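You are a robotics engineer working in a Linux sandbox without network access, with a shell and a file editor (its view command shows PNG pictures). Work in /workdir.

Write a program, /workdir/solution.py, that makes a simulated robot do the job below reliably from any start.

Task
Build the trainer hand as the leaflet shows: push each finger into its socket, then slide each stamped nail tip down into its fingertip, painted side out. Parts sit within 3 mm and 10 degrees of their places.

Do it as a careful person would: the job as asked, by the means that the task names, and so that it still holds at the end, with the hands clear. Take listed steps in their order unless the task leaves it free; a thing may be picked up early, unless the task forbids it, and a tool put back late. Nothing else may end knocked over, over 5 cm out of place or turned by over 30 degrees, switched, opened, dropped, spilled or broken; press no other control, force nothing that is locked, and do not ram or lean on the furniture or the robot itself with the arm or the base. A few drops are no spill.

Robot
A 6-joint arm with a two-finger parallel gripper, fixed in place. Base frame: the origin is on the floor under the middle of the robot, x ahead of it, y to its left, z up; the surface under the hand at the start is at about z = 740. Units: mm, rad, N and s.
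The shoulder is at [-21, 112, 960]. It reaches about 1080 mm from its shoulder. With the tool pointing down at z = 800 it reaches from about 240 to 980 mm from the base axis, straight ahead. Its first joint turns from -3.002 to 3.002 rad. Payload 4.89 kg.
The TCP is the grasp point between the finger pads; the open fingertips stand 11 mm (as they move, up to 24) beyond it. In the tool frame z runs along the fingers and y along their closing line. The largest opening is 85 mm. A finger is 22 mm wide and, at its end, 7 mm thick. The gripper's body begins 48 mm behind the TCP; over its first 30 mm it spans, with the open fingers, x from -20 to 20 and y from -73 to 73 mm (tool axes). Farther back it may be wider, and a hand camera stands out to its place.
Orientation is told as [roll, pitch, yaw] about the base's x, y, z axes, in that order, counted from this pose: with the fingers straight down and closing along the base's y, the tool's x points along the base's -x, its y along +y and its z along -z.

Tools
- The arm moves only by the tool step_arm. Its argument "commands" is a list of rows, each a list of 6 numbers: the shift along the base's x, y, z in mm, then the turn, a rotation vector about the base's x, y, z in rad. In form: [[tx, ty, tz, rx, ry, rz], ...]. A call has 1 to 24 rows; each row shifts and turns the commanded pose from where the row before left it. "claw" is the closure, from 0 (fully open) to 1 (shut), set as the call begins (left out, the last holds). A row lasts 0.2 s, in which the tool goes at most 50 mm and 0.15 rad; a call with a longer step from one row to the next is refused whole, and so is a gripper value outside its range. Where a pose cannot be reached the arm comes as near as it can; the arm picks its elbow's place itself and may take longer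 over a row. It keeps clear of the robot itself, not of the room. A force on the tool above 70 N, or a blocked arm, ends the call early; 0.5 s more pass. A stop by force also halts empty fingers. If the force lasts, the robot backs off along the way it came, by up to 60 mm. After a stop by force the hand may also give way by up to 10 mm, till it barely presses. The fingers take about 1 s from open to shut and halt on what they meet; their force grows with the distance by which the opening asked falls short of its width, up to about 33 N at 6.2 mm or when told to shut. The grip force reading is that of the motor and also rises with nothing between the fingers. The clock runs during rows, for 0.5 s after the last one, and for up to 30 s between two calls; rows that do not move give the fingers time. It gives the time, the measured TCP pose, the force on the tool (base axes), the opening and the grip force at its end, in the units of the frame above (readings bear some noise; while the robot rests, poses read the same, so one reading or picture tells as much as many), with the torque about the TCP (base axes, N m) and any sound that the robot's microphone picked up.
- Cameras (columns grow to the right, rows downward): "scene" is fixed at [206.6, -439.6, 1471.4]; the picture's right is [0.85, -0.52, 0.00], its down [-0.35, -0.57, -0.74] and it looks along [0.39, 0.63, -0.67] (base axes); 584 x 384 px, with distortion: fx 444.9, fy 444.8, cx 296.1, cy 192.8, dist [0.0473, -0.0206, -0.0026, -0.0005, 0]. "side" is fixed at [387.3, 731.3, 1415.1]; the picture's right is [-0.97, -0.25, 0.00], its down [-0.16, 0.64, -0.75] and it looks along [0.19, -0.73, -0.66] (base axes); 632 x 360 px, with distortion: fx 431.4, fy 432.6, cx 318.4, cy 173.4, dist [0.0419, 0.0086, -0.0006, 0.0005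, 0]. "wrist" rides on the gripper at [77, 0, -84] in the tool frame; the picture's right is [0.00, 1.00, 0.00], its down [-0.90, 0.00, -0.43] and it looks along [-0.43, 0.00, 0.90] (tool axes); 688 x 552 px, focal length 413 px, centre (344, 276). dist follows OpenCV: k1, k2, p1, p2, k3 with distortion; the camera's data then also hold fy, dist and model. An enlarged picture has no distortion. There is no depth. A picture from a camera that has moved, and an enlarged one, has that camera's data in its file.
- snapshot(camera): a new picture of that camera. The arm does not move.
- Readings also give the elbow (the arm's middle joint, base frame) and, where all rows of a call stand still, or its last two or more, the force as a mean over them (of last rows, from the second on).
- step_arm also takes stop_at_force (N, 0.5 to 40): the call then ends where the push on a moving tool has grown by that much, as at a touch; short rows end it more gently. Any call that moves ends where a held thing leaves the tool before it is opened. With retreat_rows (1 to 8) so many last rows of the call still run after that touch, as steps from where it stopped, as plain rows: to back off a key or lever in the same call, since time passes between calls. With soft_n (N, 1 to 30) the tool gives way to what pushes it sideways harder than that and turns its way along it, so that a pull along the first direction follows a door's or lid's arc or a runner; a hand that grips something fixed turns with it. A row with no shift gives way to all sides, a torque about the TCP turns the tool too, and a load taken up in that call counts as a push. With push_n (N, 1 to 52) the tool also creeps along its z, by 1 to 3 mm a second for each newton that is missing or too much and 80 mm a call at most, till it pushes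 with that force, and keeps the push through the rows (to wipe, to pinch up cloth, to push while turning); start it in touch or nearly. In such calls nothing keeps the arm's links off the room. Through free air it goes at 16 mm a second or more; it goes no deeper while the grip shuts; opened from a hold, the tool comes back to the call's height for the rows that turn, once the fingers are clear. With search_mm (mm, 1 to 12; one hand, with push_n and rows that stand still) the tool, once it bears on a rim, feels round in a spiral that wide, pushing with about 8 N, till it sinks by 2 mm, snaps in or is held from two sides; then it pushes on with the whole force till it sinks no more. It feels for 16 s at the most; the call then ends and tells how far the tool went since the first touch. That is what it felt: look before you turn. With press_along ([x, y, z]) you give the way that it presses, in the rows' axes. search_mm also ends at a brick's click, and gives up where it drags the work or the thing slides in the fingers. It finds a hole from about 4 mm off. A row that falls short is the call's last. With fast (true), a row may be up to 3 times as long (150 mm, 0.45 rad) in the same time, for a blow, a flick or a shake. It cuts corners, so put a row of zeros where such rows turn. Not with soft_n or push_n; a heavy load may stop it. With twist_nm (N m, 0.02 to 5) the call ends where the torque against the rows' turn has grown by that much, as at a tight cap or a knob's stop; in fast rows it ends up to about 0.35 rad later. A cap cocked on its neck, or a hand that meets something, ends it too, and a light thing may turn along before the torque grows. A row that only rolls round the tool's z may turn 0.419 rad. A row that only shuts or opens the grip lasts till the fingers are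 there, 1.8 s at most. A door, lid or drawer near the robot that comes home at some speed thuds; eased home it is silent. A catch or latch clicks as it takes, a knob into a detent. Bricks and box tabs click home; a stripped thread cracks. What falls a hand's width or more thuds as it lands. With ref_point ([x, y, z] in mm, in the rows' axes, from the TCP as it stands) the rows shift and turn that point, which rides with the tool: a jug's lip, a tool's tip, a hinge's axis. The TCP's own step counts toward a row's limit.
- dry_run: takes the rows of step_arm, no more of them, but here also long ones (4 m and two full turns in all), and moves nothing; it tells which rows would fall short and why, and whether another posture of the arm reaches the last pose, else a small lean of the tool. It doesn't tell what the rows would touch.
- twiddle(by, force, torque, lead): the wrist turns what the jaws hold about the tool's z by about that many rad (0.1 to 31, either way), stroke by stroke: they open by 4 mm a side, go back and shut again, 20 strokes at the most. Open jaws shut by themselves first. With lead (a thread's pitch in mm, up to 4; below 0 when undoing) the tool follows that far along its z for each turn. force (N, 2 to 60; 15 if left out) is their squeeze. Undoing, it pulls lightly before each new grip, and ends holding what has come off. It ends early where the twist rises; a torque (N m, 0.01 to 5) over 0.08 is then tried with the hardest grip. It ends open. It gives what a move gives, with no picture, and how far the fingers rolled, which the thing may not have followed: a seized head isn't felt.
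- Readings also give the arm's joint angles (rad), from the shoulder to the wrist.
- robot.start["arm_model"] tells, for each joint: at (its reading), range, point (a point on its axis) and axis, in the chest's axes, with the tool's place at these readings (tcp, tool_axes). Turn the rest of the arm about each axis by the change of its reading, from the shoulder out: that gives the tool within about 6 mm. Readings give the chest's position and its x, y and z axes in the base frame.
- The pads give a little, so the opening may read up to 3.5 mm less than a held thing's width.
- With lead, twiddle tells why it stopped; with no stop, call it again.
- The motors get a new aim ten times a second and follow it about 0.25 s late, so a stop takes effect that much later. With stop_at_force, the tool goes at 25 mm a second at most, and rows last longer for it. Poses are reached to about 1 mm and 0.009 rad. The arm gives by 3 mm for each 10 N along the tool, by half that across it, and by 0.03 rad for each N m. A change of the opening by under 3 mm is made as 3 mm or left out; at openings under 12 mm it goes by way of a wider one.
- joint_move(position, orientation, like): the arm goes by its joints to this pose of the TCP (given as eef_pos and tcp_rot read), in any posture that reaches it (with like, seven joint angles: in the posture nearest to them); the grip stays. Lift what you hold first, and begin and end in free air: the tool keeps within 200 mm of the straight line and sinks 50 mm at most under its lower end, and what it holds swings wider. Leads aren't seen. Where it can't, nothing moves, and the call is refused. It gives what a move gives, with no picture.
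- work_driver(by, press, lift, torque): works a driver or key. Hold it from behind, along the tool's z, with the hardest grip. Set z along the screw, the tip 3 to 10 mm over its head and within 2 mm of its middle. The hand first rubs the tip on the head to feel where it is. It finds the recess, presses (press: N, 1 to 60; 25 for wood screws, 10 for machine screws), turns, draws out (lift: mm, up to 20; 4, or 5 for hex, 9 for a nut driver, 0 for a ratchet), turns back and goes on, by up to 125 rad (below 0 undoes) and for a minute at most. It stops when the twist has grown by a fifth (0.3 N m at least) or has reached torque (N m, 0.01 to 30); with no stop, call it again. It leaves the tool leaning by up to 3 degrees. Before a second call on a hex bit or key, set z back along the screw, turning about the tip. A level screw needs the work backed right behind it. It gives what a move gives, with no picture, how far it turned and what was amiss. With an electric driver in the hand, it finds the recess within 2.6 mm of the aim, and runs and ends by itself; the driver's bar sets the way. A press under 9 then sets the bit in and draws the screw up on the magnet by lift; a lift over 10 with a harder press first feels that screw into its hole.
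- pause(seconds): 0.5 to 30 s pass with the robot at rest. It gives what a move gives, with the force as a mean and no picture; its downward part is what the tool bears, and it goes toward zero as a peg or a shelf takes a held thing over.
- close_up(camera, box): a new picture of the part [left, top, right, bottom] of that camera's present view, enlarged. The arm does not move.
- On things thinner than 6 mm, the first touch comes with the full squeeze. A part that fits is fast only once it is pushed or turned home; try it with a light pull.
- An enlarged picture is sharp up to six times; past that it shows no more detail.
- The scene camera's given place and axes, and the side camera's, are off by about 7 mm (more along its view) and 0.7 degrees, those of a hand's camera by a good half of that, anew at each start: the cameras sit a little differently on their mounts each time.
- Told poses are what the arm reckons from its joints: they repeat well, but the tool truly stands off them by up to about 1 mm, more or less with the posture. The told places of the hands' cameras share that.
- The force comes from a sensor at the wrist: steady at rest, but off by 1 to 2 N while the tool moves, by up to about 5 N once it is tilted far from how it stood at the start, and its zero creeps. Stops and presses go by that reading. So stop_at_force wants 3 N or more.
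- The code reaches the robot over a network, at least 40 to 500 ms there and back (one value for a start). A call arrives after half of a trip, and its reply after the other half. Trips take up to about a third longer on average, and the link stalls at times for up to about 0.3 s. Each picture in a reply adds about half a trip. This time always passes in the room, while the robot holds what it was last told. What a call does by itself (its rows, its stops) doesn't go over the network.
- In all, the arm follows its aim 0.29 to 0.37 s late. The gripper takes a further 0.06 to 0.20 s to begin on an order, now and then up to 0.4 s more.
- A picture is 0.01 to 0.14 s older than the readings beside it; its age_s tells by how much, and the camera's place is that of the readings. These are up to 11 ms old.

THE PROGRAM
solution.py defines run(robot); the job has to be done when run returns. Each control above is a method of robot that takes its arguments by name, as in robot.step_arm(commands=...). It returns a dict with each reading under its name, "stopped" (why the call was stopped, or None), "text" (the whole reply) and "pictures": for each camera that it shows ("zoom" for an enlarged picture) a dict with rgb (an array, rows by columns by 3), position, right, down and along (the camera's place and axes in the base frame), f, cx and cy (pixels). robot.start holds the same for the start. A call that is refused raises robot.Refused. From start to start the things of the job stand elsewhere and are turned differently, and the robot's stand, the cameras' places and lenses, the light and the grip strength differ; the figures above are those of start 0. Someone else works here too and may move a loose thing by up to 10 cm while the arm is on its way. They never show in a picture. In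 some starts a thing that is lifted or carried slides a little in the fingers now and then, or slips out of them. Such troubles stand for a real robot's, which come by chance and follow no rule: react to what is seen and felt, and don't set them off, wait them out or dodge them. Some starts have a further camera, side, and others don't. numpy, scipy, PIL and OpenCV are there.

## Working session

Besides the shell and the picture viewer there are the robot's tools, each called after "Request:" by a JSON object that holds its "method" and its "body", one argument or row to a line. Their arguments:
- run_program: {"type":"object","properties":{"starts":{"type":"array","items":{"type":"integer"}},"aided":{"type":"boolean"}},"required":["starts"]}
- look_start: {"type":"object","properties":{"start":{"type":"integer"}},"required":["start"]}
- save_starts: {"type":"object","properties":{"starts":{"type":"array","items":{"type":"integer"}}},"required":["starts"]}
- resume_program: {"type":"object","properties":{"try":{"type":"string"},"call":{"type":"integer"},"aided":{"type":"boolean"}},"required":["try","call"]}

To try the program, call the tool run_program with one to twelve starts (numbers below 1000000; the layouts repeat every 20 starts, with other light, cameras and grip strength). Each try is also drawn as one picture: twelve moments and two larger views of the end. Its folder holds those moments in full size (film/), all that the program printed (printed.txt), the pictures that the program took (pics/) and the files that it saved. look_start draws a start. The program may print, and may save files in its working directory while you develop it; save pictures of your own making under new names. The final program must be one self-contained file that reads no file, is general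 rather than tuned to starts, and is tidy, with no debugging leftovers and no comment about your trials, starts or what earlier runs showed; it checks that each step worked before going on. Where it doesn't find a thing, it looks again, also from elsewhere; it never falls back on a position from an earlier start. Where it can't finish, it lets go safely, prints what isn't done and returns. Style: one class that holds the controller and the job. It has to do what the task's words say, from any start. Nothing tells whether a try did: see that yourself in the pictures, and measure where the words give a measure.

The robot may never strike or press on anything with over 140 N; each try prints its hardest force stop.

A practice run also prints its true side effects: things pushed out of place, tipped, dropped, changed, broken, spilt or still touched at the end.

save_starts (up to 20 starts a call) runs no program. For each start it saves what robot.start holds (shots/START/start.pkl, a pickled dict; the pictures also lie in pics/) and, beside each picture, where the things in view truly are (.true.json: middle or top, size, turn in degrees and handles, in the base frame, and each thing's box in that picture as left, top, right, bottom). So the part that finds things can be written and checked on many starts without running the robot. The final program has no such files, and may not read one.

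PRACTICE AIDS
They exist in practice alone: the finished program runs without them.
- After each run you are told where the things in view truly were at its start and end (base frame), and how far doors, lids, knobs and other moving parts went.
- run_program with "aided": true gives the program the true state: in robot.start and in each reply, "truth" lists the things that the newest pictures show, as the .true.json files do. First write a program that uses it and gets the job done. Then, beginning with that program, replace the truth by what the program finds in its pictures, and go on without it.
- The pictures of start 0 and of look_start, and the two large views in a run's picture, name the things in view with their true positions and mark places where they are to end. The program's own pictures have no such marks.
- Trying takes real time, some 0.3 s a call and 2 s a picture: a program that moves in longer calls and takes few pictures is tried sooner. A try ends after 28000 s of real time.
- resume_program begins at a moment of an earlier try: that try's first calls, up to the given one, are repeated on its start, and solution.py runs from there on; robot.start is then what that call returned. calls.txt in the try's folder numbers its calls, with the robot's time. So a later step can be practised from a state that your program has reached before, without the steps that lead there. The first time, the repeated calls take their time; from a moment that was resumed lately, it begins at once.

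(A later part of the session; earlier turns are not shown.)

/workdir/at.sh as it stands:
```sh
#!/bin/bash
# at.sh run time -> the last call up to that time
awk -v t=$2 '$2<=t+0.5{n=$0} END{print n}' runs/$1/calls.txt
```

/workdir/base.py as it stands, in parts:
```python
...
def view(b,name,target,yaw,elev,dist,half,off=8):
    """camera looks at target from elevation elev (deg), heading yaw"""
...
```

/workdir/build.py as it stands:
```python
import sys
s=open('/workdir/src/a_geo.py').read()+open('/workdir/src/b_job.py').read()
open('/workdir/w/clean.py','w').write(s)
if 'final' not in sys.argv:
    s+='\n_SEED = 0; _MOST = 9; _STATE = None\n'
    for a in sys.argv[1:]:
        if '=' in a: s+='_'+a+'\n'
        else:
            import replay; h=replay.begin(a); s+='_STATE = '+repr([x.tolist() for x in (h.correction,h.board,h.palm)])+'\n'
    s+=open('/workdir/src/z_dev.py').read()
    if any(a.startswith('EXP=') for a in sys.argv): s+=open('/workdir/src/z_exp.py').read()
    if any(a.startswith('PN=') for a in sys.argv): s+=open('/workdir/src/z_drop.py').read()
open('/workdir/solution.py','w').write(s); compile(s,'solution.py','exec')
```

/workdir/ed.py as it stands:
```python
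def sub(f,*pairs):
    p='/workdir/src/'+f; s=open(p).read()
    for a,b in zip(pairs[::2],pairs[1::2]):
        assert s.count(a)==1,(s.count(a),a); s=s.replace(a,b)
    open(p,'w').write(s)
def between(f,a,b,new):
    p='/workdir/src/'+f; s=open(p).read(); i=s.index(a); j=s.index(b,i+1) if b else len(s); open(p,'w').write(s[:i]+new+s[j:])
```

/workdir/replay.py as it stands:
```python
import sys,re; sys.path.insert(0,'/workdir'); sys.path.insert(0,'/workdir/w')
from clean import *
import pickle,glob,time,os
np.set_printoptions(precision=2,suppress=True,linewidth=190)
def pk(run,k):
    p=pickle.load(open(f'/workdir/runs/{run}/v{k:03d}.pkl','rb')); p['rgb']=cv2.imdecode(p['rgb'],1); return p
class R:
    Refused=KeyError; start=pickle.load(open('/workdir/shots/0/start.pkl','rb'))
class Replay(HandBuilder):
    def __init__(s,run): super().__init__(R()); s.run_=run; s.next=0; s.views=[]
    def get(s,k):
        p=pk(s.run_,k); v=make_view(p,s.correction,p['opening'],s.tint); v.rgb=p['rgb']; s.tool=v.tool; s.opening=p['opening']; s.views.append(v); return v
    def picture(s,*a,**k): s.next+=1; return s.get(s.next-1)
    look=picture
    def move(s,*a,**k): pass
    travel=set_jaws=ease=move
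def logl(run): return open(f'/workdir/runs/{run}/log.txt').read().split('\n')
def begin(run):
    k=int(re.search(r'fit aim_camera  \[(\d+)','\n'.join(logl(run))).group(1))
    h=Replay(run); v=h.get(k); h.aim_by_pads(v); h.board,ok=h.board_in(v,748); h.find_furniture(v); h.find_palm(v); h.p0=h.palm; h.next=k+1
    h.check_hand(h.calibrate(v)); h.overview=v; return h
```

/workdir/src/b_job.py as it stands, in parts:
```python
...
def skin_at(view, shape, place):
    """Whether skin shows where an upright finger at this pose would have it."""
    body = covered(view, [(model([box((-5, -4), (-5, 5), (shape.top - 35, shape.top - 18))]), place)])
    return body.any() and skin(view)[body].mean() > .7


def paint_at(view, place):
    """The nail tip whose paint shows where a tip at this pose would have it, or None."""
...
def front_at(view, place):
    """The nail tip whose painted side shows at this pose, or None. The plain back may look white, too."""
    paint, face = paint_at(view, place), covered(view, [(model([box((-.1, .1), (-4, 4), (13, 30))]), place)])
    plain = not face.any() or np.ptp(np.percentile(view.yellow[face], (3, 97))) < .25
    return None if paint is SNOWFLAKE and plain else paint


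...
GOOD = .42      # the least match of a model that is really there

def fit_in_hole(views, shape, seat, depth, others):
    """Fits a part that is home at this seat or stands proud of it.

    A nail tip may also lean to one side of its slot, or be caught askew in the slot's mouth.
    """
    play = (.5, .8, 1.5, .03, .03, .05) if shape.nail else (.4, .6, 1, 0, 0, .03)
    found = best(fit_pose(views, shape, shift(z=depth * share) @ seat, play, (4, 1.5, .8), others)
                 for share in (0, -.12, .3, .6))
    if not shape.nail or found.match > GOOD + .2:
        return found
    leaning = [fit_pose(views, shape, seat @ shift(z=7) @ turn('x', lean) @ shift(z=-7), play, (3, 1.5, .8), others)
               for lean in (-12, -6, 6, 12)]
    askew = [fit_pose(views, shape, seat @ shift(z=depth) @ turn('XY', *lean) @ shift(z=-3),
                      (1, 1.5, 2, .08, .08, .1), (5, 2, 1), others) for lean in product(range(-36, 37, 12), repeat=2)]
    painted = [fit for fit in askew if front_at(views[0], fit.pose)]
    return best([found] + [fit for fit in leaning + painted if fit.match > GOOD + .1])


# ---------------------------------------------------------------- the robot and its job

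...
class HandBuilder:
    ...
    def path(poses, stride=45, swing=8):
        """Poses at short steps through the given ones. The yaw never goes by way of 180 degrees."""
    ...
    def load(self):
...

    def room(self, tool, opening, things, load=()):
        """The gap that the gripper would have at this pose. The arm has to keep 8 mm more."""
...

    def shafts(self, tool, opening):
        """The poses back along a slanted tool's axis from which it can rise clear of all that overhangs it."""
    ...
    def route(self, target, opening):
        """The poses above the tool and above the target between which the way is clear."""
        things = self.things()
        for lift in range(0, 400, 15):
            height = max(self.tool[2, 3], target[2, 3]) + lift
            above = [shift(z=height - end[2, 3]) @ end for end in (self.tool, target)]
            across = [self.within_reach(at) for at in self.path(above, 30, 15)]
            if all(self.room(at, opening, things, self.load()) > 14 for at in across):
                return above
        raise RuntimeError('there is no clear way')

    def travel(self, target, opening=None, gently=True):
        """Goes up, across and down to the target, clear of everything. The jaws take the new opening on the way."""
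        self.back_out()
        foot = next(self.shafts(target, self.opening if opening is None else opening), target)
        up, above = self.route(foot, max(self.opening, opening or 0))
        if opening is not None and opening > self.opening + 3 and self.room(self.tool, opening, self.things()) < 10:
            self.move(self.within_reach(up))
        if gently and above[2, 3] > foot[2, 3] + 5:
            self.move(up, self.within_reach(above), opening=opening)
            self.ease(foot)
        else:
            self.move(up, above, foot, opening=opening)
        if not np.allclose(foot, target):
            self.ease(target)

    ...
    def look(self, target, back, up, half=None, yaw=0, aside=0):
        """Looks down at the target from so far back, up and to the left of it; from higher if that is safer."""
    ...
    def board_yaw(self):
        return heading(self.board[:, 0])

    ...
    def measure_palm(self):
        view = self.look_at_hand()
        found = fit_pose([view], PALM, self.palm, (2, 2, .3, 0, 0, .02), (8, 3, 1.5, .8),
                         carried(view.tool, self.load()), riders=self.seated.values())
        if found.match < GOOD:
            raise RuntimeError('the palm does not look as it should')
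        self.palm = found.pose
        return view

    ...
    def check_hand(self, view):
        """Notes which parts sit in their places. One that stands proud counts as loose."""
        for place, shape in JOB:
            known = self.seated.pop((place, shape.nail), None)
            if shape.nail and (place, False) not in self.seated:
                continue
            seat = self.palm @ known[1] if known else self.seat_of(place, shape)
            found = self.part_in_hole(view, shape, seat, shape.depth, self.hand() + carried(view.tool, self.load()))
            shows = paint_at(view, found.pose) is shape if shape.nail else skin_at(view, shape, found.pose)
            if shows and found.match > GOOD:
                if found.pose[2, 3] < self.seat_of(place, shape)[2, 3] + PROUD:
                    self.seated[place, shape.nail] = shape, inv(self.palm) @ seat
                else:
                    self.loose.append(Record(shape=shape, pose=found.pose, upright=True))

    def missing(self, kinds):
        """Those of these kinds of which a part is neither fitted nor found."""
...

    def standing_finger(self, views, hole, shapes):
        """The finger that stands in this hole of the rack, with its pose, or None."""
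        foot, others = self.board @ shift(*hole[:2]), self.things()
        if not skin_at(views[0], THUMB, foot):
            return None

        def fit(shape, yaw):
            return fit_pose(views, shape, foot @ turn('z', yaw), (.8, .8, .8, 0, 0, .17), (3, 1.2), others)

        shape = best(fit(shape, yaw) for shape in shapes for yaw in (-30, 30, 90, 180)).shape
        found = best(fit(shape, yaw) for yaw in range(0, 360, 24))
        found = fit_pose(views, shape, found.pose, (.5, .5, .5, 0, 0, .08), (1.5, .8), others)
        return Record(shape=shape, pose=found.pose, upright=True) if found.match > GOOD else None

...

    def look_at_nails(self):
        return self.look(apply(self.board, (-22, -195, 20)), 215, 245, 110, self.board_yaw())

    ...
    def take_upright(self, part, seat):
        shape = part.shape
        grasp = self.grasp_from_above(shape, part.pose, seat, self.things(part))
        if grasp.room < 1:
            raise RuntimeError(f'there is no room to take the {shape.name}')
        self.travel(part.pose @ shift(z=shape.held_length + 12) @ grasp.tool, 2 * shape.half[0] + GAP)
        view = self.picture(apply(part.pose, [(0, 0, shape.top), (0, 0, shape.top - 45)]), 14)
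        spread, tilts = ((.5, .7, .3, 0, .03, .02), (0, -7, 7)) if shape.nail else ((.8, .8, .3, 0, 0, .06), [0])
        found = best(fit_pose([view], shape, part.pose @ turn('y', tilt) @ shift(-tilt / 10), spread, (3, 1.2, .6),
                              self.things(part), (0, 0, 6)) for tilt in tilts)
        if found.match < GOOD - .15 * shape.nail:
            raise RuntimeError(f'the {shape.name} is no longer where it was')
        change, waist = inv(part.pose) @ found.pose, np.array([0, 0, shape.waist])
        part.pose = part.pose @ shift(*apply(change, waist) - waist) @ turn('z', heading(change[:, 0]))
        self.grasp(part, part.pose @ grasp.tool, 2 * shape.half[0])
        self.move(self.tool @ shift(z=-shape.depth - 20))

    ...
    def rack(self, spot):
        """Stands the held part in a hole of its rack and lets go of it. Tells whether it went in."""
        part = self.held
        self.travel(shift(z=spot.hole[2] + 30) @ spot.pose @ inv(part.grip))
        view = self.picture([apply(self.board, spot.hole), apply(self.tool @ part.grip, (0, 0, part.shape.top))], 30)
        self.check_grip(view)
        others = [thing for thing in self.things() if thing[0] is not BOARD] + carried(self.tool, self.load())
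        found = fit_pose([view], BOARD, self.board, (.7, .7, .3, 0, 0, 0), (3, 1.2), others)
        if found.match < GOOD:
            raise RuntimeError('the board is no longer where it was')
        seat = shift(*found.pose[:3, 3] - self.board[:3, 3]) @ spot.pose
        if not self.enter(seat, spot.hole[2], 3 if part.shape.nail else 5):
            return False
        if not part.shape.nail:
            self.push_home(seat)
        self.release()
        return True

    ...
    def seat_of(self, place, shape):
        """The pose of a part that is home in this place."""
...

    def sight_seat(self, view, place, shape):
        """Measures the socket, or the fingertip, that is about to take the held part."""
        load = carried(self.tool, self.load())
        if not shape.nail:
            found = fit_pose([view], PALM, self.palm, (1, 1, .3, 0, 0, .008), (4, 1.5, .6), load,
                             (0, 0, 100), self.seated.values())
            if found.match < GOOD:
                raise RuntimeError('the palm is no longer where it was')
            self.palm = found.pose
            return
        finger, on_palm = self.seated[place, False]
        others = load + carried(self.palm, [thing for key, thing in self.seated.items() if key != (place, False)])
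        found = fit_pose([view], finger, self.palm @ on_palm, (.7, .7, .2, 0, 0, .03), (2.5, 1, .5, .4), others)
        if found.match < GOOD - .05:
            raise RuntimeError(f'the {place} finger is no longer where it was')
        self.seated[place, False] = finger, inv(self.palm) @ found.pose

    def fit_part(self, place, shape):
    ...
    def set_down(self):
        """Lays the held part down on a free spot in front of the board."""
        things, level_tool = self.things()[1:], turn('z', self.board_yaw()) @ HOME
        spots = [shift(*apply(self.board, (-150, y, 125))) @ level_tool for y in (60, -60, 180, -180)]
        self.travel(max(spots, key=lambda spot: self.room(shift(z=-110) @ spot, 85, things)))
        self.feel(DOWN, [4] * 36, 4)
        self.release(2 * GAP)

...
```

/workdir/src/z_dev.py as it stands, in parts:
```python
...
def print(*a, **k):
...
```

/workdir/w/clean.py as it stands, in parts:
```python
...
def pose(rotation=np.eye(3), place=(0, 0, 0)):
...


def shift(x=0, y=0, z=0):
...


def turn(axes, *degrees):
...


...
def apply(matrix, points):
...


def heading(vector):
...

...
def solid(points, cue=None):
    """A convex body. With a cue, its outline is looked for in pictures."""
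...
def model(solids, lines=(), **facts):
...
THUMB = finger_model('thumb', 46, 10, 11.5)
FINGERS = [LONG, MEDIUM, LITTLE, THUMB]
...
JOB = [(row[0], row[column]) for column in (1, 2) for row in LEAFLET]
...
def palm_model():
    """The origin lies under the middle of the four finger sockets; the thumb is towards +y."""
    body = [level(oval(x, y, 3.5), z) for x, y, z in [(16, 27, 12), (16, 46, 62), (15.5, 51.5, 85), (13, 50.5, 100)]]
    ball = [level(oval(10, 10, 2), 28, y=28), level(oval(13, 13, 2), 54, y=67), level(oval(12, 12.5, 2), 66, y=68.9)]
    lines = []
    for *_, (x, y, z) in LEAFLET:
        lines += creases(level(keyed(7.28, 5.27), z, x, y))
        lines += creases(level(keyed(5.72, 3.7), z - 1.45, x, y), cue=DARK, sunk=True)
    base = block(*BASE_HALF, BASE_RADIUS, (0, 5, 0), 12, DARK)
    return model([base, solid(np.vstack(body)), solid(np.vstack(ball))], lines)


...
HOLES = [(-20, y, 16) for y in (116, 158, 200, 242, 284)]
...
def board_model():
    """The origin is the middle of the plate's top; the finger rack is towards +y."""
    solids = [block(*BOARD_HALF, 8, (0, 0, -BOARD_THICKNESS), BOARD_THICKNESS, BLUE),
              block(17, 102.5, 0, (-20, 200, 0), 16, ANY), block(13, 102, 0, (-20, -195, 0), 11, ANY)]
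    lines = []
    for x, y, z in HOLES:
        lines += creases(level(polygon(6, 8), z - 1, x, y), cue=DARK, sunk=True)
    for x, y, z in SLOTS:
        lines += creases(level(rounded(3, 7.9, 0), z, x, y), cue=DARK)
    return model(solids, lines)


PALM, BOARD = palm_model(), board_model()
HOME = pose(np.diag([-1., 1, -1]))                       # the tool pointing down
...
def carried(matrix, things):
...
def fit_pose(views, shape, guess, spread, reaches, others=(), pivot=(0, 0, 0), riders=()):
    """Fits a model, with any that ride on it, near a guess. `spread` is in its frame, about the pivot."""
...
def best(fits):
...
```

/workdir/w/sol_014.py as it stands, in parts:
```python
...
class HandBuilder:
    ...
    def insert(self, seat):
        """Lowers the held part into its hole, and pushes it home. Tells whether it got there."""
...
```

```bash
cd /workdir; awk '/DROP long/,/\[493\] survey/' runs/059_start88/log.txt | grep -v 'fit_in_hole\|white\|standing_f' | cut -c1-150 | head -40; grep -n 'picture' runs/059_start97/log.txt | awk -F'[][]' '$2>125 && $2<200' | cut -c1-90 | head -12
```

```text
[373] !! DROP long finger [-21.08 284.81 155.66]
[373] !! Setback: slip
[379] picture 37 look [ 722.9   -20.4  1154.77]
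[379]    fit board_in  [37] [ 0.45  0.15 -0.02] 0.71 777
[382] picture 38 look [ 692.46  -13.79 1029.17]
[382]    fit measure_palm  [38] [-0.04  0.22 -0.25 -0.34] 0.52 90
[388] picture 39 look [ 584.69 -214.44  928.78]
[392] picture 40 look [653.16 180.37 969.57]
[395] picture 41 look [773.21 179.31 979.12]
[399] picture 42 look [862.04 307.09 902.61]
[402] picture 43 look [861.3  361.81 891.94]
[410] picture 44 look [ 772.69 -140.5  1064.91]
[414] picture 45 look [ 772.83  160.15 1063.94]
[417] picture 46 look [858.2  291.9  902.45]
[420] picture 47 look [860.33 367.75 891.45]
[420]    fit lying_part long finger [46, 47] [ 0.05 -0.03  0.06 -0.15 -0.06  1.33] 0.17 -88
[429] picture 48 look [ 562.26 -140.75 1064.76]
[433] picture 49 look [ 563.17  160.26 1063.98]
[437] picture 50 look [ 872.32 -155.78 1064.49]
[441] picture 51 look [ 875.73  129.94 1064.43]
[445] picture 52 look [852.28 303.89 902.08]
[448] picture 53 look [857.97 361.5  892.37]
[448]    fit lying_part long finger [52, 53] [-0.1   0.05  0.   -0.07  0.12  1.53] 0.17 -89
[454] picture 54 look [ 723.79  339.66 1064.79]
[458] picture 55 look [865.3  266.53 902.2 ]
[461] picture 56 look [859.53 378.85 891.93]
[461]    fit lying_part long finger [55, 56] [-0.17  0.02 -0.01  0.32  0.92 -2.78] 0.17 -89
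[471] picture 57 look [ 722.26 -350.85 1064.56]
[474] picture 58 look [ 802.01 -150.03  994.9 ]
[477] picture 59 look [ 802.36 -270.63  993.46]
[481] picture 60 look [802.91 -20.42 994.94]
[484] picture 61 look [802.96 110.08 993.9 ]
[487] picture 62 look [802.42 229.25 994.09]
[490] picture 63 look [856.11 284.52 902.43]
[493] picture 64 look [857.72 369.65 892.4 ]
[493]    fit lying_part long finger [63, 64] [ 0.07  0.13 -0.   -0.07  0.03  1.07] 0.17 -89
[493] survey [745.72 -20.31 748.86] -0.1 [745.45 -24.55 748.62] -0.1 [] missing ['long f']
57:[133] picture 17 take_lying [442.51 266.37 792.43]
63:[150] picture 18 look [ 570.53   29.92 1152.94]
65:[153] picture 19 look [ 541.07   37.1  1028.37]
68:[157] picture 20 look [ 433.13 -165.9   927.81]
76:[161] picture 21 look [500.3  230.92 968.63]
77:[163] picture 22 look [619.33 229.08 978.03]
80:[166] picture 23 look [598.66 302.38 901.33]
81:[168] picture 24 look [546.63 382.21 890.74]
84:[174] picture 25 look [637.62 352.06 901.32]
85:[179] picture 26 look [ 620.32  -89.97 1063.32]
86:[182] picture 27 look [ 620.13  210.   1062.93]
87:[184] picture 28 look [633.62 333.6  901.12]
```

```bash
cd /workdir; python - <<'E'
import cv2,numpy as np
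from replay import *
ims=[pk('059_start88',k)['rgb'][:,:,::-1] for k in (54,46,47)]+[pk('059_start97',k)['rgb'][:,:,::-1] for k in (17,21,23)]
ims=[cv2.resize(i,None,fx=.7,fy=.7,interpolation=cv2.INTER_AREA) for i in ims]
cv2.imwrite('/workdir/w/m.png',np.vstack([np.hstack(ims[:3]),np.hstack(ims[3:])]))
E
```

```text
(no output)
```

View /workdir/w/m.png

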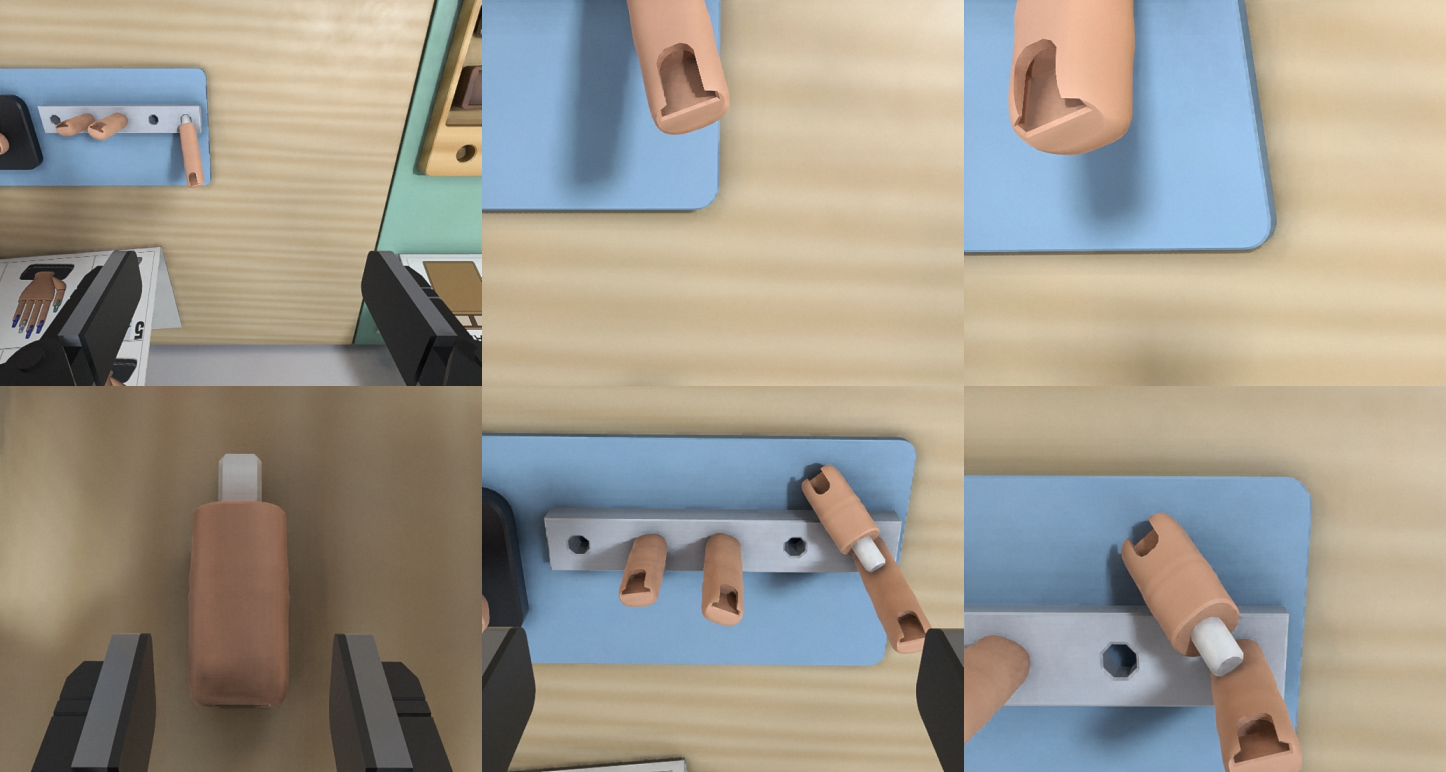

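```bash
cd /workdir; grep -B12 -A6 'passed its limit at 83' runs/059_start97/log.txt | grep -v 'fit_in_hole\|white' | cut -c1-200 | head -24; ./at.sh 059_start97 147; ./at.sh 059_start88 374; ./at.sh 059_start90 84
```

```text
[2248] picture 556 look [684.04 420.31 891.64]
[2248]    fit lying_part thumb [555, 556] [ 0.73  0.19  0.   -0.05  0.36 -0.7 ] 0.18 -98
[2259] picture 557 look [ 571.78 -301.21 1063.1 ]
[2262] picture 558 look [651.   -99.97 993.15]
[2264] picture 559 look [ 651.24 -220.32  993.25]
[2267] picture 560 look [650.5   29.93 993.11]
[2270] picture 561 look [649.53 159.92 993.22]
[2272] picture 562 look [650.47 280.04 992.36]
[2274] picture 563 look [686.26 330.9  901.26]
[2276] picture 564 look [680.47 410.22 891.67]
[2276]    fit lying_part thumb [563, 564] [-0.05  0.02 -0.    0.13 -0.19  0.75] 0.21 -58
[2276] survey [593.6   29.76 747.74] 0.1 [593.92  24.92 747.6 ] -0.1 [] missing ['long f', 'thumb']
[2285] STOP stopped in row 12: the force on the tool passed its limit at 83 N (the readings are from a [596.59   8.07 922.22] 14.1 [-0.4, 4.7, 2.3]
[2285] !! Setback: the arm did not get there (stopped in row 12: the force on the tool passed its limit at 83 N (the readings are from after the stop); the commanded pose is now the measured one)
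[2286] STOP stopped in row 3: the held thing left the tool; the commanded pose is now the measured one [ 596.29    9.57 1026.82] 14.7 [-0.8, 0.7, 0.5]
[2286] !! Setback: the arm did not get there (stopped in row 3: the held thing left the tool; the commanded pose is now the measured one)
[2291] picture 565 look [ 570.59   29.64 1153.1 ]
[2291]    fit board_in  [565] [0.49 0.07 0.02] 0.73 824
[2294] picture 566 look [ 540.22   36.57 1028.12]
[2294]    fit measure_palm  [566] [0.11 0.09 0.06 0.01] 0.45 65
77 145.6 s step_arm
169 373.0 s step_arm
46 83.8 s dry_run
```

```bash
cd /workdir; python - <<'E'
from ed import *
sub('b_job.py', '''        """The poses above the tool and above the target between which the way is clear."""
        things = self.things()
''', '''        """The poses above the tool and the target between which the way is clear while the jaws take this opening."""
        things, openings = self.things(), set(np.linspace(self.opening, opening, 3))
''', "            if all(self.room(at, opening, things, self.load()) > 14 for at in across):",
"            if all(self.room(at, width, things, self.load()) > 14 for at, width in product(across, openings)):",
"""        foot = next(self.shafts(target, self.opening if opening is None else opening), target)
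        up, above = self.route(foot, max(self.opening, opening or 0))
        if opening is not None and opening > self.opening + 3 and self.room(self.tool, opening, self.things()) < 10:
""", """        width = self.opening if opening is None else opening
        foot = next(self.shafts(target, width), target)
        up, above = self.route(foot, width)
        if abs(width - self.opening) > 3 and self.room(self.tool, width, self.things()) < 10:
""")
between('b_job.py', "def fit_in_hole(", "# ---------------------------------------------------------------- the robot and its job", '''def refit(view, shape, guesses, spread, reaches, others, least=GOOD, **options):
    """The pose of a thing that should be where one of the guesses has it. Looks farther round if it is not."""
    for scale, bar in ((1, least), (3, GOOD + .1)):
        found = best(fit_pose([view], shape, guess, np.multiply(spread, scale),
                              sorted({scale * reaches[0], *reaches}, reverse=True), others, **options)
                     for guess in guesses)
        if found.match > bar:
            return found.pose
    raise RuntimeError(f'the {shape.name} is no longer where it was')


def fits_askew(views, shape, seat, depth, others):
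    """The fits of a part that is caught in the mouth of its hole, for each way that it may lean."""
    sunk, reaches = (3, (5, 2, 1)) if shape.nail else (7, (12, 4, 1.5))
    return [fit_pose(views, shape, seat @ shift(z=depth) @ turn('XY', *lean) @ shift(z=-sunk),
                     (1, 1.5, 2, .08, .08, .1), reaches, others) for lean in product(range(-36, 37, 12), repeat=2)]


def shows(view, shape, place):
    """Whether the colours are those of such a part at this pose."""
    return front_at(view, place) if shape.nail else skin_at(view, shape, place)


def fit_in_hole(views, shape, seat, depth, others):
    """Fits a part that is home at this seat, stands proud of it, or is caught askew. A nail tip may lean aside."""
    play = (.5, .8, 1.5, .03, .03, .05) if shape.nail else (.4, .6, 1, 0, 0, .03)
    found = best(fit_pose(views, shape, shift(z=depth * share) @ seat, play, (4, 1.5, .8), others)
                 for share in (0, -.12, .3, .6))
    if found.match > GOOD + .2 * shape.nail:
        return found
    rivals = [fit for fit in fits_askew(views, shape, seat, depth, others) if shows(views[0], shape, fit.pose)]
    rivals += [fit_pose(views, shape, seat @ shift(z=7) @ turn('x', lean) @ shift(z=-7), play, (3, 1.5, .8), others)
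               for lean in (-12, -6, 6, 12) if shape.nail]
    return best([found] + [fit for fit in rivals if fit.match > GOOD + .1])


''')
sub('a_geo.py', "solid(np.vstack(ball))], lines)", "solid(np.vstack(ball))], lines, name='palm')", "    return model(solids, lines)\n", "    return model(solids, lines, name='board')\n")
sub('b_job.py',
"""            shows = paint_at(view, found.pose) is shape if shape.nail else skin_at(view, shape, found.pose)
            if shows and found.match > GOOD:""",
"""            right = paint_at(view, found.pose) is shape if shape.nail else skin_at(view, shape, found.pose)
            if right and found.match > GOOD:""",
"""        found = fit_pose([view], PALM, self.palm, (2, 2, .3, 0, 0, .02), (8, 3, 1.5, .8),
                         carried(view.tool, self.load()), riders=self.seated.values())
        if found.match < GOOD:
            raise RuntimeError('the palm does not look as it should')
        self.palm = found.pose
""", """        self.palm = refit(view, PALM, [self.palm], (2, 2, .3, 0, 0, .02), (8, 3, 1.5, .8),
                          carried(view.tool, self.load()), riders=self.seated.values())
""",
"""        found = best(fit_pose([view], shape, part.pose @ turn('y', tilt) @ shift(-tilt / 10), spread, (3, 1.2, .6),
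                              self.things(part), (0, 0, 6)) for tilt in tilts)
        if found.match < GOOD - .15 * shape.nail:
            raise RuntimeError(f'the {shape.name} is no longer where it was')
        change, waist = inv(part.pose) @ found.pose, np.array([0, 0, shape.waist])
""", """        found = refit(view, shape, [part.pose @ turn('y', tilt) @ shift(-tilt / 10) for tilt in tilts], spread,
                      (3, 1.2, .6), self.things(part), GOOD - .15 * shape.nail, pivot=(0, 0, 6))
        change, waist = inv(part.pose) @ found, np.array([0, 0, shape.waist])
""",
"""        found = fit_pose([view], BOARD, self.board, (.7, .7, .3, 0, 0, 0), (3, 1.2), others)
        if found.match < GOOD:
            raise RuntimeError('the board is no longer where it was')
        seat = shift(*found.pose[:3, 3] - self.board[:3, 3]) @ spot.pose
""", """        board = refit(view, BOARD, [self.board], (.7, .7, .3, 0, 0, 0), (3, 1.2), others)
        seat = board @ inv(self.board) @ spot.pose
""",
"""            found = fit_pose([view], PALM, self.palm, (1, 1, .3, 0, 0, .008), (4, 1.5, .6), load,
                             (0, 0, 100), self.seated.values())
            if found.match < GOOD:
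                raise RuntimeError('the palm is no longer where it was')
            self.palm = found.pose
""", """            self.palm = refit(view, PALM, [self.palm], (1, 1, .3, 0, 0, .008), (4, 1.5, .6), load,
                              pivot=(0, 0, 100), riders=self.seated.values())
""",
"""        found = fit_pose([view], finger, self.palm @ on_palm, (.7, .7, .2, 0, 0, .03), (2.5, 1, .5, .4), others)
        if found.match < GOOD - .05:
            raise RuntimeError(f'the {place} finger is no longer where it was')
        self.seated[place, False] = finger, inv(self.palm) @ found.pose
""", """        found = refit(view, finger, [self.palm @ on_palm], (.7, .7, .2, 0, 0, .03), (2.5, 1, .5, .4), others,
                      GOOD - .05)
        self.seated[place, False] = finger, inv(self.palm) @ found
""",
"""        things, level_tool = self.things()[1:], turn('z', self.board_yaw()) @ HOME
        spots = [shift(*apply(self.board, (-150, y, 125))) @ level_tool for y in (60, -60, 180, -180)]
""", """        things, attitude = self.things()[1:], turn('y', 35 * self.held.upright) @ HOME
        spots = [self.board @ shift(-150, y, 125) @ attitude for y in (60, -60, 180, -180)]
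""")
between('b_job.py', "    def standing_finger(self", "    def look_at_nails(self):", '''    def standing_finger(self, views, hole, shapes, askew=False):
        """The finger that stands in this hole of the rack, or is caught askew in it, with its pose; or None."""
        foot, others = self.board @ shift(*hole[:2]), self.things()
        if askew:
            foot = best(fit for shape in shapes for fit in fits_askew(views, shape, foot, hole[2], others)).pose
        if not skin_at(views[0], THUMB, foot):
            return None

        def fit(shape, guess, spread, reaches):
            return fit_pose(views, shape, guess, (*[spread] * 3, *[askew * spread / 40] * 2, spread / 5), reaches, others)

        shape = best(fit(shape, foot @ turn('z', yaw), .8, (3, 1.2))
                     for shape in shapes for yaw in (-30, 30, 90, 180)).shape
        found = best(fit(shape, foot @ turn('z', yaw), .8, (3, 1.2)) for yaw in range(0, 360, 24))
        found = fit(shape, found.pose, .45, (1.5, .8))
        return Record(shape=shape, pose=found.pose, upright=True) if found.match > GOOD else None

    def survey_fingers(self):
        middle, yaw = apply(self.board, (-20, 200, 55)), self.board_yaw()
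        views = [self.look(middle, 150, 250, 125, yaw), self.look(middle, 30, 260, 125, yaw)]
        free = list(HOLES)
        for askew, hole in product((False, True), HOLES):
            kinds = self.missing(FINGERS)
            part = kinds and hole in free and self.standing_finger(views, hole, kinds, askew)
            if part:
                self.loose.append(part)
                free.remove(hole)

''')
E
python build.py; awk 'length>120' w/clean.py; cat > w/t53.py <<'E'
import sys; sys.path.insert(0,'/workdir')
from replay import *
import clean
def go(run,k,done):
    h=begin(run); h.seated={}; h.loose=[]
    for place,shape in JOB[:done]: h.seated[place,shape.nail]=shape,inv(h.palm)@h.seat_of(place,shape)
    h.next=k; t=time.process_time(); h.survey_fingers()
    print(run,k,[(p.shape.name[:5],apply(inv(h.board),p.pose[:3,3]).round(1).tolist(),round(np.degrees(np.arccos(min(1,p.pose[2,2])))),round(heading(p.pose[:,0]))) for p in h.loose],round(time.process_time()-t,1))
    return h
go('059_start88',40,2); go('059_start97',21,1); go('059_start90',6,0)
h=go('059_start90',6,0)
for k in (15,18,21,35,63):
    v=h.get(k); hs=h.things()
    try: print(k,(refit(v,BOARD,[h.board],(.7,.7,.3,0,0,0),(3,1.2),[t for t in hs if t[0] is not BOARD])-h.board)[:3,3])
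    except RuntimeError as e: print(k,e)
E
python w/t53.py
```

```text
            return fit_pose(views, shape, guess, (*[spread] * 3, *[askew * spread / 40] * 2, spread / 5), reaches, others)
059_start88 40 [('littl', [-20.1, 158.7, 0.2], 0, 9), ('mediu', [-20.3, 200.6, 0.2], 0, -22), ('long ', [-23.3, 283.6, 12.0], 44, 21)] 10.9
059_start97 21 [('littl', [-19.3, 158.4, 0.9], 0, 8), ('mediu', [-19.1, 200.3, 0.4], 0, -22)] 18.3
059_start90 6 [('mediu', [-19.0, 116.2, 0.1], 0, 25), ('littl', [-19.9, 158.6, 0.6], 0, 8), ('mediu', [-19.5, 200.4, 0.0], 0, -23), ('long ', [-19.5, 284.5, -0.2], 0, 16)] 6.4
059_start90 6 [('mediu', [-19.0, 116.2, 0.1], 0, 25), ('littl', [-19.9, 158.6, 0.6], 0, 8), ('mediu', [-19.5, 200.4, 0.0], 0, -23), ('long ', [-19.5, 284.5, -0.2], 0, 16)] 6.6
15 [6.45 1.62 0.49]
18 [6.2  1.34 1.  ]
21 [6.4  1.65 0.35]
35 [5.83 0.88 1.16]
63 [5.41 0.69 1.21]
```

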